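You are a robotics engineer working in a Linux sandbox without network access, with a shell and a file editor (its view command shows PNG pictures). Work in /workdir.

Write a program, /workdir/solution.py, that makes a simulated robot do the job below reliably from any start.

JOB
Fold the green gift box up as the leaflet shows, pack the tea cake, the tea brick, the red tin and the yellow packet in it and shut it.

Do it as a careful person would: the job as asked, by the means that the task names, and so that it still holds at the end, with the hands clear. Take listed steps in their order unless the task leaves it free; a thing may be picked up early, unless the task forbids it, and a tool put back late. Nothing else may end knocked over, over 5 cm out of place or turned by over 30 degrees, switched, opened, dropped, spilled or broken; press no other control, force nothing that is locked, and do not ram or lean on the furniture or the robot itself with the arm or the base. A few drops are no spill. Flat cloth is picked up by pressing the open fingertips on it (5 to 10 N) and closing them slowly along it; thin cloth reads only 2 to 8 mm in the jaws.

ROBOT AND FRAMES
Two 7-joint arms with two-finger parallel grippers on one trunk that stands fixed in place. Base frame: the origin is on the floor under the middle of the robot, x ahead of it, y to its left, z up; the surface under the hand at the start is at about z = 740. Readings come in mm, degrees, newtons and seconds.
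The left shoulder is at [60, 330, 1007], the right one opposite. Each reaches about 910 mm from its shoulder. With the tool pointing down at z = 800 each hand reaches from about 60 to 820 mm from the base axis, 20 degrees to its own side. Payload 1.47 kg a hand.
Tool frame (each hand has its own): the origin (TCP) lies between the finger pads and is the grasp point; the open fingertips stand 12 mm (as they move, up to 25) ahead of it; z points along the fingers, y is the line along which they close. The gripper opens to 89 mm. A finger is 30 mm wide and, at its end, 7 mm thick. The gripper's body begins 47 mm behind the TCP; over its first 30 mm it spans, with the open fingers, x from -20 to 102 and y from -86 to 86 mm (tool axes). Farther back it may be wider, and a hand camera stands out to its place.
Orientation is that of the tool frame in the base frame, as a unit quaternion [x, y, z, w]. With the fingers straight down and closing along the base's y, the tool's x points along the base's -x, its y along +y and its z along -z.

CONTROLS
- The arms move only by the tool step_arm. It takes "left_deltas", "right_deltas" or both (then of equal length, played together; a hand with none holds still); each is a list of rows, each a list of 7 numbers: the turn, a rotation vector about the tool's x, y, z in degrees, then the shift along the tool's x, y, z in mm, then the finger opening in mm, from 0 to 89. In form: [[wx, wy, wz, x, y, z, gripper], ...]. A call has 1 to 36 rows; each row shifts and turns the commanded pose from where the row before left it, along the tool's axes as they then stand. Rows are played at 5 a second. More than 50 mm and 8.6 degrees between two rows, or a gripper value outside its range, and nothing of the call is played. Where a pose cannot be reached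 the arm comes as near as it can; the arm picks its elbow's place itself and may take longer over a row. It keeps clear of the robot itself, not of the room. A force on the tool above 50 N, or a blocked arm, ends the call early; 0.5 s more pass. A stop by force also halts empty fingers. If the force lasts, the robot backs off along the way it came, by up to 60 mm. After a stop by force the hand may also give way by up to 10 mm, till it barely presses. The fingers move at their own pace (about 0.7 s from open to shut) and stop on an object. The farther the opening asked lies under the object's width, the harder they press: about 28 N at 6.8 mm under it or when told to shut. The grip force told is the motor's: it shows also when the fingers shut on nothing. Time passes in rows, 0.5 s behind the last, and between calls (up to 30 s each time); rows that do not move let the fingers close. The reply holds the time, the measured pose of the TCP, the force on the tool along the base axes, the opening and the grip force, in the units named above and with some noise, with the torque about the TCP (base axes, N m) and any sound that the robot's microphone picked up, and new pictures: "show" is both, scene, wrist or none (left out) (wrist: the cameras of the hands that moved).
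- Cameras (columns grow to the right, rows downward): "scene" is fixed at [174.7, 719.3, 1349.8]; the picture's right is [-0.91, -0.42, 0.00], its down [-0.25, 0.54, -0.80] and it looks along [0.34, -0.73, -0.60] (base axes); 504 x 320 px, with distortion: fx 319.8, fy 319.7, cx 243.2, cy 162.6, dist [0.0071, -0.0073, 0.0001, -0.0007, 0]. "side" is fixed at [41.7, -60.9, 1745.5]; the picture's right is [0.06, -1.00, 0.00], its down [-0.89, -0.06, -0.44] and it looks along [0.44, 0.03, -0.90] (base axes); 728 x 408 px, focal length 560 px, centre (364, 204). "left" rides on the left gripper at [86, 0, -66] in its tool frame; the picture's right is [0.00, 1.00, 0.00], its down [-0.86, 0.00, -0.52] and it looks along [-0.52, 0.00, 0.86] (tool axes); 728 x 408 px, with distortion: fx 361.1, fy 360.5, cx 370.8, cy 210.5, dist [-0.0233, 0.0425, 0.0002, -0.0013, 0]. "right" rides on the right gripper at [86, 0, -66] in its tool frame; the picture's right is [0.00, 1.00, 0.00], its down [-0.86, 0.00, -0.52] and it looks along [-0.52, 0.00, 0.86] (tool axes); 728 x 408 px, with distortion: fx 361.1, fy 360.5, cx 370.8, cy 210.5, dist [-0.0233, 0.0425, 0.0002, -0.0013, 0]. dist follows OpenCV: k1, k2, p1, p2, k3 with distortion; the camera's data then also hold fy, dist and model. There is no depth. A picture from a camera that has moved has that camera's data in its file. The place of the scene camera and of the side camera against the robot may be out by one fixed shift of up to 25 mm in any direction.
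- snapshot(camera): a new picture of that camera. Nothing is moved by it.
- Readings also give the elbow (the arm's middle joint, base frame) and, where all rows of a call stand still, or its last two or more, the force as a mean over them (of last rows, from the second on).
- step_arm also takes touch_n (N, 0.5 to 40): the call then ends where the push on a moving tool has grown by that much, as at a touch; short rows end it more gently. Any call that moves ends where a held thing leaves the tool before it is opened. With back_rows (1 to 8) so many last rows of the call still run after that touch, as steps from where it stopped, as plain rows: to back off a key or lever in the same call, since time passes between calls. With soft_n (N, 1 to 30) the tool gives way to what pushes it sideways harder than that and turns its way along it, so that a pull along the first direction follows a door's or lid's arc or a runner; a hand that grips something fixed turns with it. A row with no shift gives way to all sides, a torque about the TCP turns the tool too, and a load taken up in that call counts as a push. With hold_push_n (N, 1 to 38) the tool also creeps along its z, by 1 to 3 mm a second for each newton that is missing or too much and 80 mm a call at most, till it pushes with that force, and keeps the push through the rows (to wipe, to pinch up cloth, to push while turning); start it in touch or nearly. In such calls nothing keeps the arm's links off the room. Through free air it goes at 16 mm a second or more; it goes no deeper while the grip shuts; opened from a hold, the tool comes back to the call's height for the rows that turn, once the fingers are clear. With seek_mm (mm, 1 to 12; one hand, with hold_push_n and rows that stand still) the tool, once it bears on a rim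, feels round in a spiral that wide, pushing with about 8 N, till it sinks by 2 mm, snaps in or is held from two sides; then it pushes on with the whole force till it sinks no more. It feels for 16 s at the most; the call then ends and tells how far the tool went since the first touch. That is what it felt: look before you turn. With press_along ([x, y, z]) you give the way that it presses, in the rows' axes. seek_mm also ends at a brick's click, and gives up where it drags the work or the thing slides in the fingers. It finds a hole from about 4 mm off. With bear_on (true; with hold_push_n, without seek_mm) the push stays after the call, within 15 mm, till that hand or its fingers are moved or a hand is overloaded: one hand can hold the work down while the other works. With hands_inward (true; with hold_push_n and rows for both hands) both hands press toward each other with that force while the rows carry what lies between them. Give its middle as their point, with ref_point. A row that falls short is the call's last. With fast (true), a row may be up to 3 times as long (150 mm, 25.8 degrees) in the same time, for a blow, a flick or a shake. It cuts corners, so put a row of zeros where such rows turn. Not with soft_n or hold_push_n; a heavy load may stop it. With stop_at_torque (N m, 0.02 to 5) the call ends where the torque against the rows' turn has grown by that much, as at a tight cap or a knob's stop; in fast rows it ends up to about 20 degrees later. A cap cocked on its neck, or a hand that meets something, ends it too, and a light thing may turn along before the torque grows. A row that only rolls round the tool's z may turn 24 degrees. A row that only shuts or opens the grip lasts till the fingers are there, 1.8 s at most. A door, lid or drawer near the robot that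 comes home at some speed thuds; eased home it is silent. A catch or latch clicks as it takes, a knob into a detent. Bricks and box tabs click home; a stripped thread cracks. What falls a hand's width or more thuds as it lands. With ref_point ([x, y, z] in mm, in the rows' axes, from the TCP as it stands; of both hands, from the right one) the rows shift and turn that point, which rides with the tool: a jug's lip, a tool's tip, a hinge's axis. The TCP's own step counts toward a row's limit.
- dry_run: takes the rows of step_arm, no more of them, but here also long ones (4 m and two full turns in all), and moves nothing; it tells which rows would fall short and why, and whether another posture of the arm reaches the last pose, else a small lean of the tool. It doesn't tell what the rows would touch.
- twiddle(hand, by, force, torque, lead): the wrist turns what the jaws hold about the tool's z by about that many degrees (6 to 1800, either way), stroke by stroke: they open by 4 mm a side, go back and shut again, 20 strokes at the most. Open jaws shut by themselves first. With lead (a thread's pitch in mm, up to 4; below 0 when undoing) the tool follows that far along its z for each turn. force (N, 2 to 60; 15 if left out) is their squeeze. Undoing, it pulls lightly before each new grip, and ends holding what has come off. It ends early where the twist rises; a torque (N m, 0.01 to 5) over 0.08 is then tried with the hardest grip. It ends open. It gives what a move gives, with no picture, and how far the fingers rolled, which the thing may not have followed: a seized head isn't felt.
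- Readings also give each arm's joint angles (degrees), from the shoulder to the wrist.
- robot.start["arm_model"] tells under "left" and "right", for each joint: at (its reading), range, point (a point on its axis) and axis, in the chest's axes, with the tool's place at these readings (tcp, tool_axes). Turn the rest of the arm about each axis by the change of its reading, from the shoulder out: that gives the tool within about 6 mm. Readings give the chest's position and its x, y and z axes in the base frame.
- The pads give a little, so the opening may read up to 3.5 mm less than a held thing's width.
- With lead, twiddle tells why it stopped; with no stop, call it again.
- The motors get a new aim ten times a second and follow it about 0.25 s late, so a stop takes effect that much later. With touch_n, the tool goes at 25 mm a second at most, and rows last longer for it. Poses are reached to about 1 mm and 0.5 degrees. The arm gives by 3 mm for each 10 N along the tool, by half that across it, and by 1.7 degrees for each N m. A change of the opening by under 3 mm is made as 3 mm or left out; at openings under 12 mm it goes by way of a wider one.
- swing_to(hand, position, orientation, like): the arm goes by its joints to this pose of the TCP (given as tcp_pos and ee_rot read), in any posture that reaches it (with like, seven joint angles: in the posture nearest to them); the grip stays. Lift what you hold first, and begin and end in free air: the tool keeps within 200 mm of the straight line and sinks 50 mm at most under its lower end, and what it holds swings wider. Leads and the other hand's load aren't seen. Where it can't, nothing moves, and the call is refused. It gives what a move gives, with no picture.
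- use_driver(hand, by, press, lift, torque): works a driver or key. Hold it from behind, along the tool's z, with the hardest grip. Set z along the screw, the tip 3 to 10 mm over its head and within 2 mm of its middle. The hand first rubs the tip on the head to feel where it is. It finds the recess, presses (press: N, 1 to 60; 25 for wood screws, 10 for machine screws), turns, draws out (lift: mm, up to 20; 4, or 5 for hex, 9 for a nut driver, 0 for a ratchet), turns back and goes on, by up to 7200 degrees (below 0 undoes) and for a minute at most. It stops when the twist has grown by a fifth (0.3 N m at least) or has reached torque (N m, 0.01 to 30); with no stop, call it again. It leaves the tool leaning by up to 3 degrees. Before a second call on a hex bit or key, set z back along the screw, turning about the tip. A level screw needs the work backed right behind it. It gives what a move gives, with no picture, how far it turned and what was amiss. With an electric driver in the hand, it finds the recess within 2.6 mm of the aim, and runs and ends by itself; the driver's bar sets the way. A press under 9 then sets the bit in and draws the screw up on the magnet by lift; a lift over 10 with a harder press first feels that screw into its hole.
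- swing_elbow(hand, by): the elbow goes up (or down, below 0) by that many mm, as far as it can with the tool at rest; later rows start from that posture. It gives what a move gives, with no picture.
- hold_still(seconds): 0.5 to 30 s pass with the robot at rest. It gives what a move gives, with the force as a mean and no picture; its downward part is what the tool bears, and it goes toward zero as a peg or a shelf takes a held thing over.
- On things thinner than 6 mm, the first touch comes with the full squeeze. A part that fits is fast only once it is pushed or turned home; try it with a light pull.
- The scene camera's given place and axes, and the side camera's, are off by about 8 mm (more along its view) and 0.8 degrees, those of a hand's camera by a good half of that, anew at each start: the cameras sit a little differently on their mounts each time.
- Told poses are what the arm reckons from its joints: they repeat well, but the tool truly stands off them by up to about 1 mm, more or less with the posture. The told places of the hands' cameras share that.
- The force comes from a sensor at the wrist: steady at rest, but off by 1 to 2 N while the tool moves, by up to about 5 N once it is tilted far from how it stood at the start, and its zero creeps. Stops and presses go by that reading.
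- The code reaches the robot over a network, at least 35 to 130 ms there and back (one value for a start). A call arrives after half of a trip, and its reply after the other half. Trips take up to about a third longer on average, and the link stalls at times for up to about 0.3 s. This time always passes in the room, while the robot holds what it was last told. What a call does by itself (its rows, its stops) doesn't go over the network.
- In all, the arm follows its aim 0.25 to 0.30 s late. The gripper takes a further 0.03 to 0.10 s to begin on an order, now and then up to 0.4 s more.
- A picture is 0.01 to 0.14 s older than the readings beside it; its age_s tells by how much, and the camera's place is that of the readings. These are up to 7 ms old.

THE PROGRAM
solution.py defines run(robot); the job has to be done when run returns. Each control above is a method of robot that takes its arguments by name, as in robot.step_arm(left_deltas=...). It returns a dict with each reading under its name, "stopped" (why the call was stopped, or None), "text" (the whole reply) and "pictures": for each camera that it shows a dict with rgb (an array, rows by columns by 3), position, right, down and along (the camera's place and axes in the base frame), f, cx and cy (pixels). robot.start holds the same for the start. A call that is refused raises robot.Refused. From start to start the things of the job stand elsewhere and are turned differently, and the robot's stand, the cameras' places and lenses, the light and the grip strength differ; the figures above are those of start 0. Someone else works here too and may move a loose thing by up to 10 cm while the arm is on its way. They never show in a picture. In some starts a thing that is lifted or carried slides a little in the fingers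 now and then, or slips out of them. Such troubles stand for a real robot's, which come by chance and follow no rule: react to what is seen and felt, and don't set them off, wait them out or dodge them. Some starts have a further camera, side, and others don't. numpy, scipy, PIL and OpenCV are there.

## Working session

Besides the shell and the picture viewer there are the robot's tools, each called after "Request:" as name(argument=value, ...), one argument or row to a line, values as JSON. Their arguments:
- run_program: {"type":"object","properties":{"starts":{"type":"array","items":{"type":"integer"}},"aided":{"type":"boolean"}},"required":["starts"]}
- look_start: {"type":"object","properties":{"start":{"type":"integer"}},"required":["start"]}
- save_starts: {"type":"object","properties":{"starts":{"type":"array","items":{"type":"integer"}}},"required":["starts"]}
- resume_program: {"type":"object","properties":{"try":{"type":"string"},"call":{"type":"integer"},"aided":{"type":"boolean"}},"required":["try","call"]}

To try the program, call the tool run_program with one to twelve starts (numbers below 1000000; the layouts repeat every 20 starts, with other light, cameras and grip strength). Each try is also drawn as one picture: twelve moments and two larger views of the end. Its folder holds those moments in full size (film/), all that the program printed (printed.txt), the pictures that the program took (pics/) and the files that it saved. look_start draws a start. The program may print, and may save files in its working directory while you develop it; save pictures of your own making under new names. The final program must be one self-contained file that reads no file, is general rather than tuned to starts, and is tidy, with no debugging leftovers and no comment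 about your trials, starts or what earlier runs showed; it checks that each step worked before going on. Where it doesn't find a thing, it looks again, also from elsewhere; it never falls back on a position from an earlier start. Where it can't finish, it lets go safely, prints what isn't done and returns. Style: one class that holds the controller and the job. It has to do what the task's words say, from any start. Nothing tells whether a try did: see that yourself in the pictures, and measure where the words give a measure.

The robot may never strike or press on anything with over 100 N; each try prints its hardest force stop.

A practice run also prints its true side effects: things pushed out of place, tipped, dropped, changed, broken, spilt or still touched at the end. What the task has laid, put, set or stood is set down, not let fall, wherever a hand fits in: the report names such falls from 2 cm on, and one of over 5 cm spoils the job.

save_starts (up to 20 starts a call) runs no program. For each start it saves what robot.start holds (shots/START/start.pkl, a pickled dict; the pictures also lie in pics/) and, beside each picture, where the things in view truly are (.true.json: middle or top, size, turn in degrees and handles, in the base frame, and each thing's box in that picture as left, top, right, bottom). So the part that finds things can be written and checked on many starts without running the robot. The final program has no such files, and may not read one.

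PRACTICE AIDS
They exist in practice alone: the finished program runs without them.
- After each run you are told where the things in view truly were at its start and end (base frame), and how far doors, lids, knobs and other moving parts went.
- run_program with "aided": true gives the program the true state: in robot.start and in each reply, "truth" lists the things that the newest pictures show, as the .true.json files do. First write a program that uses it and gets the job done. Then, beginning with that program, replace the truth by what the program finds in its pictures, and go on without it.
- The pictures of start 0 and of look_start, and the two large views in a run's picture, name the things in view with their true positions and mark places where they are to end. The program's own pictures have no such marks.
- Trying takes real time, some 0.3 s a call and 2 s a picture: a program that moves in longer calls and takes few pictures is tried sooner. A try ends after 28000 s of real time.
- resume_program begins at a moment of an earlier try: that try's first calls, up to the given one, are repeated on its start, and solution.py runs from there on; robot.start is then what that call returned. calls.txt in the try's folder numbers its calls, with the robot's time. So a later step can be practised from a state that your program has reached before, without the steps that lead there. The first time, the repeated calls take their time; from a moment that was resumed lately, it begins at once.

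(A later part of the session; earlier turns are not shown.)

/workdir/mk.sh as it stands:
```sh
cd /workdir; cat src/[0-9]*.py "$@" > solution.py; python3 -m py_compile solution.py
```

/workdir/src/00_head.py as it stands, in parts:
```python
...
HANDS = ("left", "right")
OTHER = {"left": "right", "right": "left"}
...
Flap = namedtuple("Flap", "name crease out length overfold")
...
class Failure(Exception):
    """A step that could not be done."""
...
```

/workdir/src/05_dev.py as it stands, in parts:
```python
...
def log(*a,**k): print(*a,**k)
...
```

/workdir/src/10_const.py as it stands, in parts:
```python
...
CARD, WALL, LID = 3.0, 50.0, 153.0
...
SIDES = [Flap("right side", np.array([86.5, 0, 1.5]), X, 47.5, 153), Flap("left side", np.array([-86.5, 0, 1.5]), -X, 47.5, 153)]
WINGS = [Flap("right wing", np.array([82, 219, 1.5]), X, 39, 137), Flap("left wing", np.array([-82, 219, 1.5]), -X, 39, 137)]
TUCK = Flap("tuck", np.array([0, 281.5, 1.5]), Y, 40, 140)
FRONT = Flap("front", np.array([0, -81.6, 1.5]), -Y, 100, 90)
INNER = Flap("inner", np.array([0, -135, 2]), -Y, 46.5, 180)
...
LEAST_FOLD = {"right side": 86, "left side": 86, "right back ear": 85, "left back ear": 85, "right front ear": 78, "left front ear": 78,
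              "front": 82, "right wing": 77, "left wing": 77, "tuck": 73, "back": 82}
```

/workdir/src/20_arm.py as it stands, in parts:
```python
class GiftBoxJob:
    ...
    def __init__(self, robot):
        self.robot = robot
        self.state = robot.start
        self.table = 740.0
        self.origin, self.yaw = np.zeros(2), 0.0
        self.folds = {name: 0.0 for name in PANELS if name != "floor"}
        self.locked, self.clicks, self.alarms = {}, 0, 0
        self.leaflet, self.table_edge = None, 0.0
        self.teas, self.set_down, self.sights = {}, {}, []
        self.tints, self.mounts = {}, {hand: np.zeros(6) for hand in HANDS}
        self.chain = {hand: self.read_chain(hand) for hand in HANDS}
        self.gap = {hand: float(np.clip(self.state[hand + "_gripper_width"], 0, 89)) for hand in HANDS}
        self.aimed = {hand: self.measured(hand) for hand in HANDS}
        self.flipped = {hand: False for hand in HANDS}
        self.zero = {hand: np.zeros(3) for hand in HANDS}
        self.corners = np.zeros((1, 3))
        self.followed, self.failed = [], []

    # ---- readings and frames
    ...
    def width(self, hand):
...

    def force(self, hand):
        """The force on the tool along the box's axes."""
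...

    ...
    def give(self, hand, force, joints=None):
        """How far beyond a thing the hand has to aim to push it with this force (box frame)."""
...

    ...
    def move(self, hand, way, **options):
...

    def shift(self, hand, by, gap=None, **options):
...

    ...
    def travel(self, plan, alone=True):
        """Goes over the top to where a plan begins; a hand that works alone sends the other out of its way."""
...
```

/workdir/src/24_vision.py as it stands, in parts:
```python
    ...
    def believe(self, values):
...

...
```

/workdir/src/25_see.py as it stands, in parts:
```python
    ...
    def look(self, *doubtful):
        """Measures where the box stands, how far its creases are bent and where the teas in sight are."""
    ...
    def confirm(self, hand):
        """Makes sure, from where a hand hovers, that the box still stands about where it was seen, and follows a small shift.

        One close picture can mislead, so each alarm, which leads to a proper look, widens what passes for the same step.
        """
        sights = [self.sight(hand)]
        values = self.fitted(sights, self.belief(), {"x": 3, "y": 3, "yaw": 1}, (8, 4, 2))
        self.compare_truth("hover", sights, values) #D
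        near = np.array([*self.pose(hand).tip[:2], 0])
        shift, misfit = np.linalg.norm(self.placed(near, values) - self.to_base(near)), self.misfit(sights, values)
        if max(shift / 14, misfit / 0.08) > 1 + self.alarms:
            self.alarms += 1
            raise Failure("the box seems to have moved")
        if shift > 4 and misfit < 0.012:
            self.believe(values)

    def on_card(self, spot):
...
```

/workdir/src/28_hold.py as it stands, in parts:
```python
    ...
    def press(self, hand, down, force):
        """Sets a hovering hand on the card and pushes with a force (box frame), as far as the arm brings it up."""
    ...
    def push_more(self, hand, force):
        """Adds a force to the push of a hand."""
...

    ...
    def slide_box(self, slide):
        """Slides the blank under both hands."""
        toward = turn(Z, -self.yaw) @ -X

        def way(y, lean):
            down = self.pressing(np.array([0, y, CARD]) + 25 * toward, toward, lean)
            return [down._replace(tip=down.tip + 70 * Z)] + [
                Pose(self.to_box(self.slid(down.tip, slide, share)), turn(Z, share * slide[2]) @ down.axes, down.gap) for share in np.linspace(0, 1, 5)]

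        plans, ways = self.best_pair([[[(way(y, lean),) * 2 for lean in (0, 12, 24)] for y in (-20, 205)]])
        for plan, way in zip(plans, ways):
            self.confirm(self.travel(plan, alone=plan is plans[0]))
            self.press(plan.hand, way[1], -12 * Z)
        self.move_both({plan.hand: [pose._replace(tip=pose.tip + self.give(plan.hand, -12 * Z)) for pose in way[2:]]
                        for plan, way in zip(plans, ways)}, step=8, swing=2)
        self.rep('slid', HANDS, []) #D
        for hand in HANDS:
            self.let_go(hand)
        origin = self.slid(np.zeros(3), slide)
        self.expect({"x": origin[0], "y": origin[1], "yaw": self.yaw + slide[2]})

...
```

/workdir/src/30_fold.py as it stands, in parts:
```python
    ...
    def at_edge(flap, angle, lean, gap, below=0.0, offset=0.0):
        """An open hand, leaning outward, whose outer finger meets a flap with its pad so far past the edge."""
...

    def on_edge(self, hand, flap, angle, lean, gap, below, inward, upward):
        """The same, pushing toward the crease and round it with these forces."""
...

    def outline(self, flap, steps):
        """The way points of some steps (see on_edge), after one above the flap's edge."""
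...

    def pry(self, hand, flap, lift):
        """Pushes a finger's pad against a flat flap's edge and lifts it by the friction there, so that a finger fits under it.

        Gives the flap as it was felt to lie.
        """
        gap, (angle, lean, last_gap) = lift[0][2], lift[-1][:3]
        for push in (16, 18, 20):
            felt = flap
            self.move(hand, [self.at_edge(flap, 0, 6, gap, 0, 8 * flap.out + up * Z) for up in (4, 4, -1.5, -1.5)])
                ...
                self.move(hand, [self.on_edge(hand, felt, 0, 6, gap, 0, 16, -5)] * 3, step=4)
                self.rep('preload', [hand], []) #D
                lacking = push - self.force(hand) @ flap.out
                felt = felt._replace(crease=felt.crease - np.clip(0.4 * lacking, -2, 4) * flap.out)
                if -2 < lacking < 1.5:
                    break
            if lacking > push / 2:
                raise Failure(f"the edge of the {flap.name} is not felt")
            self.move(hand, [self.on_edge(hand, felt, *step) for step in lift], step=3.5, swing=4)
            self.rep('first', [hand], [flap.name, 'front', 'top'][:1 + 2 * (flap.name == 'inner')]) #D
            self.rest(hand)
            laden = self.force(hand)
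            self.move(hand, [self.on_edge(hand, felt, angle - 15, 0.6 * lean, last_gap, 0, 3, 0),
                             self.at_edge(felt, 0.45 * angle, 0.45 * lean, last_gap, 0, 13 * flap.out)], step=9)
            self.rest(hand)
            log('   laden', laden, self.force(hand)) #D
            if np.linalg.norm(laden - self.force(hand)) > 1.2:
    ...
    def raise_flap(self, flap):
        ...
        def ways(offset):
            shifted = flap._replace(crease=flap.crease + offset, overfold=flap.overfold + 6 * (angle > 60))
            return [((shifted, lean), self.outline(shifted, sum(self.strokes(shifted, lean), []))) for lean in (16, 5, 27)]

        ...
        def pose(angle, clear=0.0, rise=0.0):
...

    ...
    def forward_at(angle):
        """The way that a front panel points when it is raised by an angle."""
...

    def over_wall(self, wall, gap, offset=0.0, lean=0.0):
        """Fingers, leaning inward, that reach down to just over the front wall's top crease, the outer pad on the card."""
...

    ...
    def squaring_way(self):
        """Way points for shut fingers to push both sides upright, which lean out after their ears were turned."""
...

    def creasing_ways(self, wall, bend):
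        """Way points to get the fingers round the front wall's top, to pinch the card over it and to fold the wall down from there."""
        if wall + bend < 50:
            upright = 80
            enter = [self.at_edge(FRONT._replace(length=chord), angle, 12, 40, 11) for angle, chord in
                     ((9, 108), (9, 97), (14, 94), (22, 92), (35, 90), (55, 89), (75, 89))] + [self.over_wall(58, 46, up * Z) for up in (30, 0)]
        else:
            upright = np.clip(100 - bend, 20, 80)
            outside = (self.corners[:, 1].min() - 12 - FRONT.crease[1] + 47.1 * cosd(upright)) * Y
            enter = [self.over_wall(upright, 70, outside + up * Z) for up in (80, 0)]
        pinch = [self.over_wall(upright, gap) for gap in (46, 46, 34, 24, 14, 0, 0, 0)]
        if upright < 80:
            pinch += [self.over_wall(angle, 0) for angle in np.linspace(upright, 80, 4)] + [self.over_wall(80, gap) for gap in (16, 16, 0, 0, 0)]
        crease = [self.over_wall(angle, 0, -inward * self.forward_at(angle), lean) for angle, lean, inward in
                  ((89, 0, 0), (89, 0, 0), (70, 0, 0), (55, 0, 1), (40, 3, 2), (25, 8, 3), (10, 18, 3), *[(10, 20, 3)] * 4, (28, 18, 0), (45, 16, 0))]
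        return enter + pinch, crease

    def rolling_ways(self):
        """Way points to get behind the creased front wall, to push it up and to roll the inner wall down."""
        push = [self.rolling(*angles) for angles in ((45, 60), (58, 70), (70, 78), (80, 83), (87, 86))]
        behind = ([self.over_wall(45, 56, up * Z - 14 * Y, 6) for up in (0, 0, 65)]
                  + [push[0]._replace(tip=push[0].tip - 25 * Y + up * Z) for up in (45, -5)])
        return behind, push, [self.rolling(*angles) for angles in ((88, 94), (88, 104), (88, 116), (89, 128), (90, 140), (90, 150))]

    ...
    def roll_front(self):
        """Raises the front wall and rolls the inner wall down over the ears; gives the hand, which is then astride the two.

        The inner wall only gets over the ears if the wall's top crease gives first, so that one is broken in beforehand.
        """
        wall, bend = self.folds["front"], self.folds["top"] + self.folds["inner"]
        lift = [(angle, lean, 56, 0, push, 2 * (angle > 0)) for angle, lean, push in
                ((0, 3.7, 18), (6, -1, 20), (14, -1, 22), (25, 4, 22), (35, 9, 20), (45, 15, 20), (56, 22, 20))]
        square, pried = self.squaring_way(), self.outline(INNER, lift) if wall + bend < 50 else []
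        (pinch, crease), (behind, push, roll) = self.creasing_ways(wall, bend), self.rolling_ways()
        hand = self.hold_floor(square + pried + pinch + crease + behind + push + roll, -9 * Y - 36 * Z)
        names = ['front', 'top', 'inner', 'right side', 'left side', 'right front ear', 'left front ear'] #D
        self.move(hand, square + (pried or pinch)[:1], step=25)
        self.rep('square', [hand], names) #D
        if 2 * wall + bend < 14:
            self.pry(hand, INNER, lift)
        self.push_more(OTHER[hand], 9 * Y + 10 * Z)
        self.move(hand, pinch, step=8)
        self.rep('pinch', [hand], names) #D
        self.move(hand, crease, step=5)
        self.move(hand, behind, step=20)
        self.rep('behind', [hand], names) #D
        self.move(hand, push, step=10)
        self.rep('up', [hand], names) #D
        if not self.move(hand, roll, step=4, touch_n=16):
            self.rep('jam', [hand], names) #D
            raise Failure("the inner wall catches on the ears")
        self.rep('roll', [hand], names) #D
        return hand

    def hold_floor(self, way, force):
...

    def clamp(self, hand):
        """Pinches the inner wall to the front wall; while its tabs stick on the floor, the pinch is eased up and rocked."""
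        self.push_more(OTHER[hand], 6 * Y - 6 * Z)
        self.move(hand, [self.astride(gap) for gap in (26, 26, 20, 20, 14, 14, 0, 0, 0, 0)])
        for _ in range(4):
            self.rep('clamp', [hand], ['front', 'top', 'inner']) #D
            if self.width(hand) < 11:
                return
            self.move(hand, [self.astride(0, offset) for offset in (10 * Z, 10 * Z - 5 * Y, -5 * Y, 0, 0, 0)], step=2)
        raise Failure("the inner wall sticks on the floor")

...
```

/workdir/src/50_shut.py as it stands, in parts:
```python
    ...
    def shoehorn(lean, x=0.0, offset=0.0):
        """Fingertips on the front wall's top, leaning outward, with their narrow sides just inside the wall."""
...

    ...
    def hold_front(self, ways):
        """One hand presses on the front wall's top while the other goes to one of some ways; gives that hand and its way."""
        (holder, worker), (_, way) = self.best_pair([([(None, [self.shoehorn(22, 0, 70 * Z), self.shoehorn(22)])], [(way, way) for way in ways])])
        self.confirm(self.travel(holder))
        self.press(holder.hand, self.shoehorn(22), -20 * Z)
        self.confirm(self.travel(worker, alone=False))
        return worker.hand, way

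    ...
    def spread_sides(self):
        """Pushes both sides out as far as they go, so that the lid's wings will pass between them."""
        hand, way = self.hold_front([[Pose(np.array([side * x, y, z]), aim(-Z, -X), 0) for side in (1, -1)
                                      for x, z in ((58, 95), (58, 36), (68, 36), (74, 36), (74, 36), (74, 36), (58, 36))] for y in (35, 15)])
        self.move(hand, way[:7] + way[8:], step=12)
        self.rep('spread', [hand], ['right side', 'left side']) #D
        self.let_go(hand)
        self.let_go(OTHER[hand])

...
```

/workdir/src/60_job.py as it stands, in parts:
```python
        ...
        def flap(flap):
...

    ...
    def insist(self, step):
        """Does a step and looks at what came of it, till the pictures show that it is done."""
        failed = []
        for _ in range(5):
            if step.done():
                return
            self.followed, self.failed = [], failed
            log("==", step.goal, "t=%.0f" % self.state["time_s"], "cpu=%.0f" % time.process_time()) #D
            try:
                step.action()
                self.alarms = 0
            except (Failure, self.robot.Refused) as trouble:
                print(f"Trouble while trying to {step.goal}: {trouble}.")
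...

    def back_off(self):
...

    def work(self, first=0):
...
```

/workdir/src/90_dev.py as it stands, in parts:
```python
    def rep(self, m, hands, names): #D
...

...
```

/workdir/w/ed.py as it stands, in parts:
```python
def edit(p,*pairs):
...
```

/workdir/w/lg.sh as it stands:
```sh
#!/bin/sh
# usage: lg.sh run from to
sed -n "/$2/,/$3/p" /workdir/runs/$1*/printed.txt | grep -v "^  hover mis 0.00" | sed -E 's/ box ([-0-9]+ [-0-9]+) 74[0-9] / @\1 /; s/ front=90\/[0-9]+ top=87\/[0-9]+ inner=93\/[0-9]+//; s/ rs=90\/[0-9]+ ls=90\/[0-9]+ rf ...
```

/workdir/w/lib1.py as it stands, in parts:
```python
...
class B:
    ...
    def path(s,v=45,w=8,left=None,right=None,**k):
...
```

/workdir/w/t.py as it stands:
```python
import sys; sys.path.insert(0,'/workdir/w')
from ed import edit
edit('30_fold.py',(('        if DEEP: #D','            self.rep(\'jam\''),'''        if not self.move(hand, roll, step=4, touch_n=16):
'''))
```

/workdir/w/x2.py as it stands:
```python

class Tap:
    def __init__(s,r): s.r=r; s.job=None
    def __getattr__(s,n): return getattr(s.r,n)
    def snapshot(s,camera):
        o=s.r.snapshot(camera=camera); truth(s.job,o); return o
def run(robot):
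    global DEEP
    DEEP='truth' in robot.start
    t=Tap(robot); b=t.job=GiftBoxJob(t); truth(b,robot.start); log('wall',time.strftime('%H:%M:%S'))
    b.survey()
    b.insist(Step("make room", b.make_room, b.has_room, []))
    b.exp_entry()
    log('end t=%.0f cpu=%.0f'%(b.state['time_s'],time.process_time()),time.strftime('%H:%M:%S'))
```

```bash
cd /workdir; w/lg.sh 067_start49 "== raise the right wing" "== raise the left wing" | grep -v "^  *\(tea\|red\|yellow\)"; w/lg.sh 067_start50 "== raise the right side" "== raise the left" | grep -v "^  *\(tea\|red\|yellow\)";  w/lg.sh 062_start42 "== raise the left wing" "== raise the tuck" | grep -v "^  *\(tea\|red\|yellow\)" | head -32
```

```text
== raise the right wing t=522 cpu=84
pair 19 ('right', 18, 24, 25, 0, 0, 2)
 press r [-30.7 219.3 2.8] F[-7.7 3. 35.6] g66.0 @491 137 175 0
 preload l [ 96.2 219.4 1.7] F[13.5 2.2 2.5] g49.2 @491 138 175 0
 preload l [ 96.1 219.4 1.6] F[14.5 1.9 3.4] g49.2 @491 138 175 0
 preload l [ 95.8 219.3 1.5] F[16.2 1.7 4.2] g49.6 @491 138 175 0
 first l [ 73.3 214.1 31.1] F[-0.2 -0. 0.2] g50.8 rw=0 @491 138 175 0
 laden [-0.2 -0. 0.3] [-0.2 -0.2 0.1]
 preload l [ 86.3 215.9 4.8] F[2.5 0. 6.9] g47.6 @491 138 175 0
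 preload l [ 83.2 215.6 4.8] F[3.5 0.3 7.1] g47.6 @491 138 175 0
 preload l [ 79.5 215.5 4.9] F[ 3.5 -1.1 6.2] g47.6 @491 138 175 0
Trouble while trying to raise the right wing: the edge of the right wing is not felt.
 look mis 0.004 vs truth 1.0 0.3 -0.1 vs last 0.0 0.2 -0.1 rbe=92/92 lbe=90/90 rw=-2/-0
== raise the right wing t=585 cpu=93
pair 19 ('right', 22, 22, 29, 2, 0, 0)
 press r [-10.8 262.9 2.7] F[-5.6 -1. 36.4] g67.6 @491 138 175 0
 preload l [ 97. 195.4 1.7] F[13.7 3.8 0.1] g49.6 @491 138 175 0
 preload l [ 96.8 195.4 1.6] F[15.3 3.6 0.7] g49.6 @491 138 175 0
 first l [ 74.7 190.6 32.1] F[ 0.1 -0.5 0.2] g50.8 rw=0 @498 138 174 0
 laden [ 0.2 -0.4 0.1] [-0.1 -0.3 0.3]
 preload l [100.5 194.9 -0. ] F[20.5 1.3 2.9] g50.8 @498 138 174 0
 preload l [100.6 194.9 0.1] F[19.5 1.2 3. ] g50.4 @498 138 174 0
 first l [ 76.8 190.4 31.7] F[ 0.5 -0.4 -0.2] g50.8 rw=0 @498 138 174 0
 laden [ 0.2 -0.2 -0.3] [-0.1 -0.2 -0.2]
 preload l [100.3 194.9 0.1] F[20.7 1.7 1.5] g51.2 @498 138 174 0
 first l [ 75.4 191.1 32.1] F[-0.1 -0.1 0.2] g50.8 rw=0 @498 138 174 0
 laden [ 0.1 -0.3 0. ] [0.3 0. 0.1]
Trouble while trying to raise the right wing: the right wing slips off the finger.
 look mis 0.004 vs truth 1.7 0.3 -0.5 vs last 6.6 0.0 -1.5 rbe=92/92 lbe=90/90 rw=-1/0
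== raise the right wing t=678 cpu=107
pair 18 ('right', 22, 21, 45, 2, 1, 1)
 press r [-10.5 262.1 7.2] F[-5. -0.1 37.8] g66.0 @497 138 174 0
 preload l [ 96. 195.6 2.1] F[13.5 2.6 2.6] g49.6 @498 138 174 0
 preload l [ 95.5 195.4 2. ] F[14.7 3. 3.4] g50.0 @499 138 173 0
 first l [ 73.9 191.1 31.1] F[ 0.1 0. -0.7] g50.8 rw=0 @512 137 171 0
 laden [ 0.1 0.2 -0.5] [ 0.3 0.1 -0.2]
 preload l [ 91.4 193.6 2.3] F[7.6 0.6 1.7] g48.4 @511 137 171 0
 preload l [ 90.5 193.7 2.2] F[11.9 -0.1 2.9] g49.2 @511 137 171 0
 preload l [ 90.2 193.9 1.8] F[15.3 -0.6 4.8] g49.6 @511 137 171 0
 first l [ 77.3 192.4 30.3] F[14.3 -1.4 5.3] g54.0 rw=40 @516 136 171 0
 laden [14. -1.3 5.5] [ 0.1 -0.1 -0.1]
 second l [ 46.6 195. 20.6] F[4.8 1.2 1.9] g18.0 rw=137 @516 136 171 0
 look mis 0.003 vs truth 0.3 1.0 0.1 vs last 17.7 -1.4 -3.3 rbe=92/92 lbe=89/90 rw=82/82
== raise the left wing t=774 cpu=121
== raise the right side t=77 cpu=24
pair 22 ('left', 22, 22, 46, 1, 1, 0)
 hover mis 0.012 vs truth 1.5 4.5 -0.1 vs last 0.4 3.0 0.0
 press l [ -5.9 -42.8 7.1] F[-3.3 -0.4 39.2] g66.4 @506 77 174 0
 preload r [104.2 24.6 2.4] F[11.8 -2.9 3.2] g58.8 @506 77 174 0
 preload r [104. 24.8 2.3] F[14.2 -1.9 3.1] g58.8 @506 77 174 0
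 preload r [103.5 24.8 2.2] F[14.8 -1. 3.4] g58.8 @506 77 174 0
 first r [76. 29.1 37.4] F[ 0.1 -0.1 0. ] g59.2 rs=0 @508 77 175 0
 laden [ 0. -0.2 0. ] [-0.1 -0.1 0.1]
 preload r [102.6 24.1 2.6] F[11.8 -3.3 3.1] g58.4 @508 77 175 0
 preload r [101.5 24.4 2.2] F[14.6 -1.3 4.7] g59.2 @508 76 175 0
 preload r [101.2 24.3 2.1] F[16. -0.5 5.4] g59.6 @508 76 175 0
 first r [82.4 27.8 37.7] F[11.9 1.8 5.1] g62.8 rs=42 @513 76 177 0
 laden [12. 3. 5.3] [-0.3 -0.4 -0.2]
 second r [40.4 23. 24.9] F[ 8.3 0.5 13.6] g18.4 rs=147 @513 76 177 0
 look mis 0.003 vs truth 1.6 1.7 -0.3 vs last 6.5 -0.8 2.8 rs=88/89 rfe=-22/-22 rbe=-22/-22
== raise the left side t=184 cpu=36
== raise the left wing t=574 cpu=91
pair 19 ('right', 22, 22, 31, 2, 0, 0)
CUT [] stopped in row 4 (right hand): the arm was blocked
 press r [ 11. 175.7 6.1] F[-0.9 -0.2 2.9] g60.5 @432 -12 -20 0
CUT [' as the arm can: row 9 (row 9: joint 2, 7 at its end (1 is at the shoulder); short by 10.0 mm and 4.0 degrees)'] None
Trouble while trying to raise the left wing: the left hand was stopped on its way.
 look mis 0.002 vs truth 0.8 -0.2 0.1 vs last 1.1 1.4 0.1 rbe=92/92 lbe=90/91 rw=83/84 lw=-4/1
== raise the left wing t=620 cpu=104
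pair 19 ('right', 22, 22, 31, 2, 0, 0)
CUT [] stopped in row 4 (right hand): the arm was blocked
 press r [ 12.6 175.9 5.8] F[-1. -1.3 5. ] g60.8 @433 -11 -20 0
 preload l [-88.7 243.9 4.7] F[-1. 0.5 2.6] g46.7 @434 -12 -21 0
 preload l [-85.3 243.6 5. ] F[-1.5 0.5 3. ] g46.7 @434 -12 -21 0
 preload l [-81.7 243.3 5. ] F[-2. 0.6 3.5] g46.7 @434 -12 -21 0
 first l [-65.6 244. 33.6] F[-0.1 0.2 0. ] g50.6 lw=0 @434 -12 -21 0
 laden [0. 0.2 0. ] [-0. 0.1 0.1]
 preload l [-90. 243.9 4.3] F[-1. 0.1 2.1] g46.7 @434 -12 -21 0
 preload l [-85.3 244.4 5. ] F[-1.7 0.1 2.9] g46.7 @434 -12 -21 0
 preload l [-82. 244.1 4.9] F[-2.4 0.2 4.1] g47.4 @434 -12 -21 0
 first l [-65.9 244. 33.6] F[0. 0.5 0.1] g50.6 lw=0 @434 -12 -21 0
 laden [-0. 0.3 0.1] [-0.1 0.2 0.2]
 preload l [-89.1 244.2 4.7] F[-0.8 0.5 3.7] g46.7 @434 -12 -21 0
 preload l [-86.1 244.1 4.7] F[-3. 0.5 4.9] g47.4 @434 -12 -22 0
 preload l [-82.3 244.4 4.9] F[-3. -0.1 5.1] g47.4 @434 -12 -22 0
 first l [-65.9 243.8 33.7] F[-0.2 0.2 0. ] g50.6 lw=0 @434 -12 -22 0
 laden [-0. 0.3 0. ] [-0.1 0.3 0.1]
Trouble while trying to raise the left wing: the left wing slips off the finger.
 look mis 0.002 vs truth 1.0 -0.7 -0.4 vs last 1.2 -0.6 -1.5 rbe=92/92 lbe=90/91 rw=82/84 lw=-3/0
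== raise the left wing t=721 cpu=116
pair 19 ('right', 21, 22, 31, 2, 0, 0)
CUT [] stopped in row 4 (right hand): the arm was blocked
 press r [ 12.3 176. 6.3] F[-1. -1.3 5.3] g60.2 @435 -11 -21 0
```

```bash
cd /workdir; cat w/ed.py; cat w/r1.py; python3 - <<'EOF'
import sys
sys.path.insert(0,'/workdir/w'); from ed import edit
edit('30_fold.py',
(("    def creasing_ways(self, wall, bend):", "    def rolling_ways(self):"),
'''    def at_inner(self, wall, gap, reach, lean=0.0):
        """The same fingers, but so far up the inner wall."""
        return self.over_wall(wall, gap, 6.7 * self.forward_at(wall + 10) + reach * self.forward_at(90 + lean), lean)

    def creasing_ways(self, wall, bend):
        """Way points to stand the front panels up by the inner wall, to pinch them lower down and to fold the front wall out from there."""
        if wall + bend < 50:
            wall, reach, lean = 33, 31, -6
            enter = [self.at_edge(FRONT._replace(length=chord), angle, 12, 40, 11) for angle, chord in
                     ((9, 108), (9, 97), (14, 94), (22, 92), (35, 90))] + [self.at_inner(wall, 40, reach, lean)]
        else:
            reach, lean = 20, 0
            outside = min(self.corners[:, 1].min() - 10 - self.at_inner(wall, CARD, 0).tip[1], -10)
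            enter = [(pose := self.at_inner(wall, 75, reach))._replace(tip=pose.tip + outside * Y + up * Z) for up in (65, 0)]
        stand = [self.at_inner(wall, gap, reach, lean) for gap in (40, 30, 20, 12, 0, 0, 0)]
        stand += [self.at_inner(angle, 0, reach - 1) for angle in np.linspace(wall, 80, 5)[1:]]
        pinch = [self.at_inner(80, gap, reach - 1) for gap in (0, 15, 15)] + [self.over_wall(80, gap) for gap in (15, 15, 0, 0, 0)]
        crease = [self.over_wall(angle, 0, -inward * self.forward_at(angle), lean) for angle, lean, inward in
                  ((89, 0, 0), (89, 0, 0), (70, 0, 0), (55, 0, 1), (40, 3, 2), (25, 8, 3), (10, 18, 3), *[(10, 20, 3)] * 4, (28, 18, 0), (45, 16, 0))]
        return enter + stand + pinch, crease

'''),
("""        self.rep('pinch', [hand], names) #D
        self.move(hand, crease, step=5)
""","""        self.rep('pinch', [hand], names) #D
        if not 0.5 * CARD < self.width(hand) < 2 * CARD:
            raise Failure("the front wall is not between the fingers")
        self.move(hand, crease, step=5)
"""),
("""            if self.width(hand) < 11:
                return
""","""            if self.width(hand) < 2 * CARD:
                raise Failure("the front wall is not between the fingers")
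            if self.width(hand) < 11:
                return
"""),
("overfold=flap.overfold + 6 * (angle > 60))","overfold=flap.overfold + 5 * (angle > 60))"))
edit('10_const.py',("X, 39, 137), Flap(\"left wing\", np.array([-82, 219, 1.5]), -X, 39, 137)","X, 39, 139), Flap(\"left wing\", np.array([-82, 219, 1.5]), -X, 39, 139)"),
('"right wing": 77, "left wing": 77','"right wing": 81.5, "left wing": 81.5'))
edit('60_job.py',("""        for hand in HANDS:
            if self.pose(hand, aimed=False).tip[2] < 150:
""","""        \"\"\"Takes both hands off the work, the one that holds it down last.\"\"\"
        for hand in sorted(HANDS, key=lambda hand: hand == self.holder):
            if self.pose(hand, aimed=False).tip[2] < 150:
"""))
edit('12_model.py',("        self.followed, self.failed = [], []\n","        self.followed, self.failed, self.holder = [], [], None\n"))
edit('28_hold.py',("""        self.confirm(self.travel(holder))
        self.press(holder.hand, down, force)
""","""        self.holder = self.travel(holder)
        self.confirm(self.holder)
        self.press(self.holder, down, force)
"""))
edit('50_shut.py',("""        self.confirm(self.travel(holder))
        self.press(holder.hand, self.shoehorn(22), -20 * Z)
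""","""        self.holder = self.travel(holder)
        self.confirm(self.holder)
        self.press(self.holder, self.shoehorn(22), -20 * Z)
"""))
EOF
```

```text
def edit(p,*pairs):
    p='/workdir/src/'+p; s=open(p).read()
    for a,b in pairs:
        if isinstance(a,tuple): i=s.index(a[0]); a=s[i:s.index(a[1],i) if a[1] else None]
        assert s.count(a)==1,(s.count(a),a)
        s=s.replace(a,b)
    open(p,'w').write(s)
import sys; sys.path.insert(0,'/workdir')
import solution as S, fake, time, pickle, numpy as np
from data import things
L=pickle.load(open('leaflets.pkl','rb'))
EDGE=dict(zip(range(20),[225,368,265,260,362,372,225,257,305,345,310,358,300,225,275,346,286,225,298,262]))
out=[]
def log(*a,**k):
    if a[0].startswith('pair'): out.append(a[0][5:]+('(%d,%d,%d;%d%d%d)'%a[1][1:] if a[1] else ''))
    elif a[0]=='plan': out.append('p'+a[2]) if int(a[2])<18 else 0
    elif a[0]=='slide': out.append(str(a[1]).replace(' ',''))
J=S.GiftBoxJob
S.log=log; J.rep=lambda *a:0; S.print=lambda *a,**k:0; J.confirm=lambda *a:0; J.sight=lambda *a:0
import itertools; cnt=itertools.count()
def frc(s,h):
    s._n=getattr(s,"_n",0)+1; return 16*getattr(s,"_out",S.Z*0)+(s._n%3)*2*S.Z
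J.force=frc
def press(s,hand,down,force):
    s.move(hand,[down._replace(tip=down.tip+8*S.Z)],step=25); s.move(hand,[down._replace(tip=down.tip+l) for l in (3*S.Z,s.give(hand,force))],step=4)
J.press=press
clamp=J.clamp
def cl(s,h):
    w=J.width; J.width=lambda *a:8
    try: clamp(s,h)
    finally: J.width=w
J.clamp=cl
pry=J.pry
def p2(s,hand,flap,lift):
    s._out=flap.out
    try: return pry(s,hand,flap,lift)
    finally: s._out=S.Z*0
J.pry=p2
J.spotted=lambda s,tea,*a: s.known[tea.name]
carry=J.carry
def c2(s,tea,*a):
    s.known=dict(s.teas); w=J.width; J.width=lambda *a: tea.width-1
    if a[-1][0] is None: out.append(tea.name[-4:]+'>%.0f'%np.linalg.norm(s.to_base(a[0])[:2]-s.teas[tea.name].spot))
    try: carry(s,tea,*a)
    finally: J.width=w
J.carry=c2
def job(i):
    r=fake.Fake(S,i); b=J(r); T=things(f'/workdir/shots/{i}'); t=T['green gift box']; b.expect({'x':t['centre'][0],'y':t['centre'][1],'yaw':t['yaw']}); b.leaflet=S.Match(1,*L[i]); b.table_edge=EDGE[i]
    b.teas={tea.name:S.Match(1,np.array(T[tea.name]['centre'][:2]),T[tea.name]['yaw']) for tea in S.TEAS}
    return r,b
def check(name,r,b):
    steps=[('room',b.make_room),('sides',lambda:[b.raise_flap(f) for f in S.SIDES]),('be',lambda:b.fold_ears(1)),('fe',lambda:b.fold_ears(-1)),('front',b.fold_front),
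      ('wings',lambda:[b.raise_flap(f) for f in S.WINGS]),('tuck',lambda:b.raise_flap(S.TUCK)),
      ('pack',lambda:[b.pack(tea) for tea in S.TEAS]),('lift',b.lift_lid),('shut',b.shut)]
    line=[]; t0=time.time()
    for n,f in steps:
        out.clear(); r.issues.clear()
        b.box_sights()
        try: f()
        except S.Failure as e: out.append('FAIL')
        o=[x for x in out if not (x[:2].isdigit() and int(x[:2])>=15)]
        if o or r.issues: line.append(n+' '+' '.join(o)+('!%d'%len(r.issues) if r.issues else ''))
    print(name,' | '.join(line),'%.0fs/%.0f'%(time.time()-t0,r.t),flush=True)
if __name__=='__main__':
    for i in map(int,sys.argv[1:]): check(i,*job(i))Traceback (most recent call last):
  File "<stdin>", line 50, in <module>
  File "/workdir/w/ed.py", line 5, in edit
    assert s.count(a)==1,(s.count(a),a)
           ^^^^^^^^^^^^^
AssertionError: (0, '        self.followed, self.failed = [], []\n')
```

```bash
cd /workdir; python3 - <<'EOF'
import sys
sys.path.insert(0,'/workdir/w'); from ed import edit
edit('20_arm.py',("        self.followed, self.failed = [], []\n","        self.followed, self.failed, self.holder = [], [], None\n"))
edit('28_hold.py',("""        self.confirm(self.travel(holder))
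        self.press(holder.hand, down, force)
        self.confirm(self.travel(worker, alone=False))
        return worker.hand, label
""","""        return self.take_places(holder, worker, down, force), label

    def take_places(self, holder, worker, down, force):
        \"\"\"Follows two plans: one hand goes to press on the box, then the other, which is given, to its work.\"\"\"
        self.holder = holder.hand
        self.confirm(self.travel(holder))
        self.press(holder.hand, down, force)
        self.confirm(self.travel(worker, alone=False))
        return worker.hand
"""))
edit('50_shut.py',("""        self.confirm(self.travel(holder))
        self.press(holder.hand, self.shoehorn(22), -20 * Z)
        self.confirm(self.travel(worker, alone=False))
        return worker.hand, way
""","""        return self.take_places(holder, worker, self.shoehorn(22), -20 * Z), way
"""),
("""for y in (35, 15)])""","""for y in (35, 15, 55)])"""))
EOF
cat > src/95_exp.py <<'EOF'

    def exp_entry(self):
        wall, bend = 0, 0
        lift = [(angle, lean, 56, 0, push, 2 * (angle > 0)) for angle, lean, push in
                ((0, 3.7, 18), (6, -1, 20), (14, -1, 22), (25, 4, 22), (35, 9, 20), (45, 15, 20), (56, 22, 20))]
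        square, pried = self.squaring_way(), self.outline(INNER, lift)
        (pinch, crease), (behind, push, roll) = self.creasing_ways(wall, bend), self.rolling_ways()
        hand = self.hold_floor(square + pried + pinch + crease + behind + push + roll, -9 * Y - 36 * Z)
        names = ['front', 'top', 'inner']
        self.move(hand, pried[:1], step=25)
        self.pry(hand, INNER, lift)
        self.rep('pried', [hand], names)
        self.push_more(OTHER[hand], 9 * Y + 10 * Z)
        for a, b in ((0, 6), (6, 13), (13, 17), (17, 20), (20, 22), (22, 25)):
            self.move(hand, pinch[a:b], step=8)
            self.rep('e', [hand], names)
        self.move(hand, crease, step=5)
        self.move(hand, behind, step=20)
        self.rep('behind', [hand], names)
        self.move(hand, push, step=10)
        self.rep('up', [hand], names)
        self.move(hand, roll, step=4)
        self.rep('roll', [hand], names)
        self.back_off()
        self.look(["front", "top", "inner"])
        wall, bend = self.folds["front"], self.folds["top"] + self.folds["inner"]
        (pinch, crease), (behind, push, roll) = self.creasing_ways(wall, bend), self.rolling_ways()
        hand = self.hold_floor(square + pinch + crease + behind + push + roll, -9 * Y - 36 * Z)
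        self.move(hand, pinch[:1], step=25)
        self.push_more(OTHER[hand], 9 * Y + 10 * Z)
        for a, b in ((0, 2), (2, 9), (9, 13), (13, 16), (16, 18), (18, 21)):
            self.move(hand, pinch[a:b], step=8)
            self.rep('e', [hand], names)
        self.move(hand, crease, step=5)
        self.move(hand, behind, step=20)
        self.rep('behind', [hand], names)
        self.move(hand, push, step=10)
        self.rep('up', [hand], names)
EOF
sh mk.sh w/x2.py
```

```text
(no output)
```

Request:
run_program(
  starts=[62,42],
  aided=true,
)

```text
start 62: the program crashed; ended at 114 s after 45 calls; force stops 0; side effects: gift box is still touched; gift box inner is still touched; picture: runs/069_start62/film.png
truly, at the start (base frame, mm): green gift box middle [430.0, -12.0, 741.0], turned -21.0 degrees; tea cake middle [576.0, 400.0, 750.0], turned 164.0 degrees; green gift box inside top [430.0, -11.0, 743.0], turned -21.0 degrees; tea brick middle [398.0, -319.0, 749.0], turned 10.0 degrees; red tin middle [366.0, 346.0, 750.0], turned -71.0 degrees; yellow packet middle [565.0, -194.0, 750.0], turned 84.0 degrees; green gift box lid flap middle [536.0, 269.0, 741.0], turned to 0.0 degrees (shut 90.0, open 0.0); green gift box lid middle [502.0, 180.0, 741.0], turned to 0.0 degrees (shut 90.0, open 0.0); green gift box front wall middle [393.0, -111.0, 741.0], turned to -0.0 degrees (shut 90.0, open 0.0); green gift box right front ear middle [495.0, -151.0, 741.0], turned to -0.0 degrees (shut 90.0, open 0.0); green gift box wall top middle [383.0, -136.0, 741.0], turned to -0.0 degrees (shut 90.0, open 0.0); green gift box left lid wing middle [409.0, 218.0, 741.0], turned to 0.0 degrees (shut 90.0, open 0.0); green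 gift box inner wall middle [374.0, -161.0, 741.0], turned to 0.0 degrees (shut 90.0, open 0.0); green gift box right lid wing middle [597.0, 148.0, 741.0], turned to 0.0 degrees (shut 90.0, open 0.0); green gift box right side middle [533.0, -51.0, 741.0], turned to 0.0 degrees (shut 90.0, open 0.0); green gift box left front ear middle [289.0, -74.0, 741.0], turned to -0.0 degrees (shut 90.0, open 0.0)
truly, at the end (base frame, mm): green gift box middle [430.0, -13.0, 741.0], turned -21.0 degrees; tea cake middle [576.0, 400.0, 750.0], turned 164.0 degrees; green gift box inside top [431.0, -11.0, 743.0], turned -21.0 degrees; tea brick middle [398.0, -319.0, 749.0], turned 10.0 degrees; red tin middle [366.0, 346.0, 750.0], turned -71.0 degrees; yellow packet middle [565.0, -194.0, 750.0], turned 84.0 degrees; green gift box wall top middle [384.0, -137.0, 741.0], turned to -0.0 degrees (shut 90.0, open 0.0); green gift box inner wall middle [374.0, -161.0, 741.0], turned to -0.0 degrees (shut 90.0, open 0.0); green gift box front wall middle [393.0, -112.0, 741.0], turned to -0.0 degrees (shut 90.0, open 0.0); green gift box back wall middle [467.0, 86.0, 741.0], turned to 0.3 degrees (shut 90.0, open 0.0); green gift box left front ear middle [289.0, -75.0, 742.0], turned to -0.0 degrees (shut 90.0, open 0.0); green gift box left back ear middle [364.0, 124.0, 742.0], turned to 0.2 degrees (shut 90.0, open 0.0); green gift box right front ear middle [495.0, -152.0, 742.0], turned to -0.0 degrees (shut 90.0, open 0.0); green gift box left side middle [327.0, 26.0, 742.0], turned to 0.1 degrees (shut 90.0, open 0.0); green gift box right back ear middle [570.0, 46.0, 742.0], turned to 0.2 degrees (shut 90.0, open 0.0); green gift box right side middle [533.0, -52.0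, 742.0], turned to 0.1 degrees (shut 90.0, open 0.0)
truly, parts that move: green gift box lid flap turns from 90 (shut) to 0 (open) degrees: 0 at the start, 0 to 0 on the way, 0 at the end; green gift box lid turns from 90 (shut) to 0 (open) degrees: 0 at the start, -0.2 to 0 on the way, -0.2 at the end; green gift box front wall turns from 90 (shut) to 0 (open) degrees: -0 at the start, -0 to 0.2 on the way, -0 at the end; green gift box right front ear turns from 90 (shut) to 0 (open) degrees: -0 at the start, -0 to -0 on the way, -0 at the end; green gift box wall top turns from 90 (shut) to 0 (open) degrees: -0 at the start, -0 to -0 on the way, -0 at the end; green gift box left lid wing turns from 90 (shut) to 0 (open) degrees: 0 at the start, 0 to 0 on the way, -0 at the end; green gift box inner wall turns from 90 (shut) to 0 (open) degrees: 0 at the start, 0 to 0 on the way, -0 at the end; green gift box right lid wing turns from 90 (shut) to 0 (open) degrees: 0 at the start, 0 to 0 on the way, -0 at the end
wall 11:20:39
calibrate 0.0014 0.0016
survey 740.6000411995881 246 Match(score=0.8907037377357483, spot=array([710,  60]), heading=-8.0) {'left': array([-2.4, -1.6, -2.8, -0. ,  0.2, -0.3]), 'right': array([-1.4, -3. ,  0.7,  0.4, -0.2, -0.4])}
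  look mis 0.002 vs truth -0.2 0.7 0.2 vs last 0.1 0.6 -0.1
  red tin 0.81 [2. 6.] 
pair 22 ('left', 22, 19, 50, 0, 1, 0)
  hover mis 0.003 vs truth -0.1 1.5 0.3 vs last 0.1 0.8 0.1
  press l [-3.5 43.   7.7] F[-2.   7.7 36.4] g31.9 box 430 -13 741 -21 0
  hover mis 0.003 vs truth -2.8 -2.3 0.2 vs last -2.5 -4.0 -0.1
  preload r [   1.1 -144.3    5.9] F[ 0.9 -0.9  2.3] g56.4 box 430 -13 741 -21 0
  preload r [   0.2 -141.3    5.5] F[ 0.2 -2.   3.7] g56.8 box 430 -13 741 -21 0
  preload r [   0.3 -137.3    5.8] F[-0.3 -2.4  3.7] g56.8 box 430 -13 741 -21 0
Traceback (most recent call last):
  File "solution.py", line 1641, in run
    b.exp_entry()
    ~~~~~~~~~~~^^
  File "solution.py", line 1601, in exp_entry
    self.pry(hand, INNER, lift)
    ~~~~~~~~^^^^^^^^^^^^^^^^^^^
  File "solution.py", line 1079, in pry
    raise Failure(f"the edge of the {flap.name} is not felt")
<run_path>.Failure: the edge of the inner is not felt

start 42: the program crashed; ended at 115 s after 45 calls; force stops 0; side effects: gift box is still touched; gift box inner is still touched; picture: runs/069_start42/film.png
truly, at the start (base frame, mm): green gift box middle [430.0, -12.0, 741.0], turned -21.0 degrees; tea cake middle [576.0, 400.0, 750.0], turned 164.0 degrees; green gift box inside top [430.0, -11.0, 743.0], turned -21.0 degrees; tea brick middle [398.0, -319.0, 749.0], turned 10.0 degrees; red tin middle [366.0, 346.0, 750.0], turned -71.0 degrees; yellow packet middle [565.0, -194.0, 750.0], turned 84.0 degrees; green gift box front wall middle [393.0, -111.0, 741.0], turned to -0.0 degrees (shut 90.0, open 0.0); green gift box right front ear middle [495.0, -151.0, 741.0], turned to -0.0 degrees (shut 90.0, open 0.0); green gift box wall top middle [383.0,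 -136.0, 741.0], turned to -0.0 degrees (shut 90.0, open 0.0); green gift box inner wall middle [374.0, -161.0, 741.0], turned to 0.0 degrees (shut 90.0, open 0.0); green gift box right side middle [533.0, -51.0, 741.0], turned to 0.0 degrees (shut 90.0, open 0.0); green gift box left front ear middle [289.0, -74.0, 741.0], turned to -0.0 degrees (shut 90.0, open 0.0); green gift box left side middle [327.0, 27.0, 741.0], turned to 0.0 degrees (shut 90.0, open 0.0); green gift box left lid wing middle [409.0, 218.0, 741.0], turned to 0.0 degrees (shut 90.0, open 0.0); green gift box back wall middle [467.0, 86.0, 741.0], turned to -0.0 degrees (shut 90.0, open 0.0); green gift box right back ear middle [569.0, 47.0, 741.0], turned to 0.0 degrees (shut 90.0, open 0.0)
truly, at the end (base frame, mm): green gift box middle [430.0, -12.0, 741.0], turned -21.0 degrees; tea cake middle [576.0, 400.0, 750.0], turned 164.0 degrees; green gift box inside top [430.0, -11.0, 743.0], turned -21.0 degrees; tea brick middle [398.0, -319.0, 749.0], turned 10.0 degrees; red tin middle [366.0, 346.0, 750.0], turned -71.0 degrees; yellow packet middle [565.0, -194.0, 750.0], turned 84.0 degrees; green gift box wall top middle [383.0, -136.0, 742.0], turned to -0.0 degrees (shut 90.0, open 0.0); green gift box inner wall middle [374.0, -161.0, 741.0], turned to -0.0 degrees (shut 90.0, open 0.0); green gift box front wall middle [393.0, -111.0, 741.0], turned to -0.0 degrees (shut 90.0, open 0.0); green gift box back wall middle [467.0, 86.0, 741.0], turned to 0.2 degrees (shut 90.0, open 0.0); green gift box left front ear middle [289.0, -74.0, 742.0], turned to -0.0 degrees (shut 90.0, open 0.0); green gift box right front ear middle [495.0, -152.0, 742.0], turned to -0.0 degrees (shut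 90.0, open 0.0); green gift box left back ear middle [364.0, 124.0, 742.0], turned to 0.1 degrees (shut 90.0, open 0.0); green gift box left side middle [327.0, 26.0, 742.0], turned to 0.1 degrees (shut 90.0, open 0.0); green gift box right back ear middle [570.0, 47.0, 742.0], turned to 0.1 degrees (shut 90.0, open 0.0); green gift box right side middle [533.0, -51.0, 742.0], turned to 0.1 degrees (shut 90.0, open 0.0)
truly, parts that move: green gift box front wall turns from 90 (shut) to 0 (open) degrees: -0 at the start, -0 to -0 on the way, -0 at the end; green gift box right front ear turns from 90 (shut) to 0 (open) degrees: -0 at the start, -0 to -0 on the way, -0 at the end; green gift box wall top turns from 90 (shut) to 0 (open) degrees: -0 at the start, -0 to -0 on the way, -0 at the end; green gift box inner wall turns from 90 (shut) to 0 (open) degrees: 0 at the start, 0 to 0 on the way, -0 at the end; green gift box right side turns from 90 (shut) to 0 (open) degrees: 0 at the start, 0 to 0.1 on the way, 0.1 at the end; green gift box left front ear turns from 90 (shut) to 0 (open) degrees: -0 at the start, -0 to -0 on the way, -0 at the end; green gift box left side turns from 90 (shut) to 0 (open) degrees: 0 at the start, 0 to 0.1 on the way, 0.1 at the end; green gift box left lid wing turns from 90 (shut) to 0 (open) degrees: 0 at the start, 0 to 0 on the way, 0 at the end
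wall 11:20:39
calibrate 0.0013 0.0017
survey 740.700205998764 250 Match(score=0.8889605402946472, spot=array([710,  60]), heading=-8.0) {'left': array([-0. ,  5.4,  3.4, -0. , -0.2,  0.2]), 'right': array([ 3.3,  4.3, -4.6, -0.4, -0.4,  0.2])}
  look mis 0.002 vs truth 0.3 -0.2 0.4 vs last -0.7 -0.4 0.1
pair 23 ('left', 22, 19, 50, 0, 1, 0)
  hover mis 0.001 vs truth 1.5 3.4 0.3 vs last 1.2 3.6 -0.1
  press l [-2.9 42.8  8.7] F[-1.   8.3 35.7] g32.6 box 430 -12 741 -21 0
  hover mis 0.001 vs truth -2.3 -3.3 0.3 vs last -2.6 -3.0 -0.1
  preload r [  -0.1 -144.1    5.9] F[-0.1  0.6  1.6] g56.0 box 430 -12 741 -21 0
  preload r [  -0.6 -140.     5.8] F[-0.9 -0.7  2.6] g56.3 box 430 -12 741 -21 0
  preload r [   0.2 -135.8    5.9] F[ 0.6 -0.6  1.9] g56.3 box 430 -12 741 -21 0
Traceback (most recent call last):
  File "solution.py", line 1641, in run
    b.exp_entry()
    ~~~~~~~~~~~^^
  File "solution.py", line 1601, in exp_entry
    self.pry(hand, INNER, lift)
    ~~~~~~~~^^^^^^^^^^^^^^^^^^^
  File "solution.py", line 1079, in pry
    raise Failure(f"the edge of the {flap.name} is not felt")
<run_path>.Failure: the edge of the inner is not felt
```

```bash
cd /workdir; python3 - <<'EOF'
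import sys
sys.path.insert(0,'/workdir/w'); from ed import edit
edit('25_see.py',
('''"""Makes sure, from where a hand hovers, that the box still stands about where it was seen, and follows a small shift.
''','''"""Makes sure, from where a hand hovers, that the box still stands about where it was seen.
'''),
("""        if max(shift / 14, misfit / 0.08) > 1 + self.alarms:
            self.alarms += 1
            raise Failure("the box seems to have moved")
        if shift > 4 and misfit < 0.012:
            self.believe(values)
""","""        log('  shift %.1f' % shift) if shift > 4 else 0 #D
        if max(shift / 9, misfit / 0.08) > 1 + self.alarms:
            self.alarms += 1
            raise Failure("the box seems to have moved")
"""))
edit('30_fold.py',
(("    def pry(self, hand, flap, lift):","            self.move(hand, [self.on_edge(hand, felt, *step) for step in lift]"),
'''    def feel_edge(self, hand, flap, gap):
        """Slides a fingertip over the table up to a flat flap's edge; gives the flap as it was felt to lie."""
        self.move(hand, [self.at_edge(flap, 0, 6, gap, 0, 10 * flap.out + up * Z) for up in (4, 4, -1.5, -1.5)])
        for inward in (3, 7, 11):
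            self.move(hand, [self.at_edge(flap, 0, 6, gap, 0, self.give(hand, -3 * (Z + flap.out)) - Z - inward * flap.out)] * 2, step=4)
            self.rep('edge', [hand], []) #D
            push, off = self.force(hand) @ flap.out, self.pose(hand, aimed=False).tip - self.at_edge(flap, 0, 6, gap).tip
            if push > 5 and off[2] < 1.5:
                return flap._replace(crease=flap.crease + (off @ flap.out + 0.1 * push) * flap.out)
        raise Failure(f"the edge of the {flap.name} is not felt")

    def pry(self, hand, flap, lift):
        """Pushes a finger's pad against a flat flap's edge and lifts it by the friction there, so that a finger fits under it.

        Gives the flap as it was felt to lie.
        """
        gap, (angle, lean, last_gap) = lift[0][2], lift[-1][:3]
        for push in (16, 18, 20):
            felt = flap = self.feel_edge(hand, flap, gap)
            for _ in range(3):
                self.move(hand, [self.on_edge(hand, felt, 0, 6, gap, 0, 16, -5)] * 3, step=4)
                self.rep('preload', [hand], []) #D
                lacking = push - self.force(hand) @ flap.out
                felt = felt._replace(crease=felt.crease - np.clip(0.4 * lacking, -2, 4) * flap.out)
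                if -2 < lacking < 1.5:
                    break
'''))
edit('60_job.py',("for _ in range(5):","for _ in range(6):"))
EOF
sh mk.sh w/x2.py
```

```text
(no output)
```

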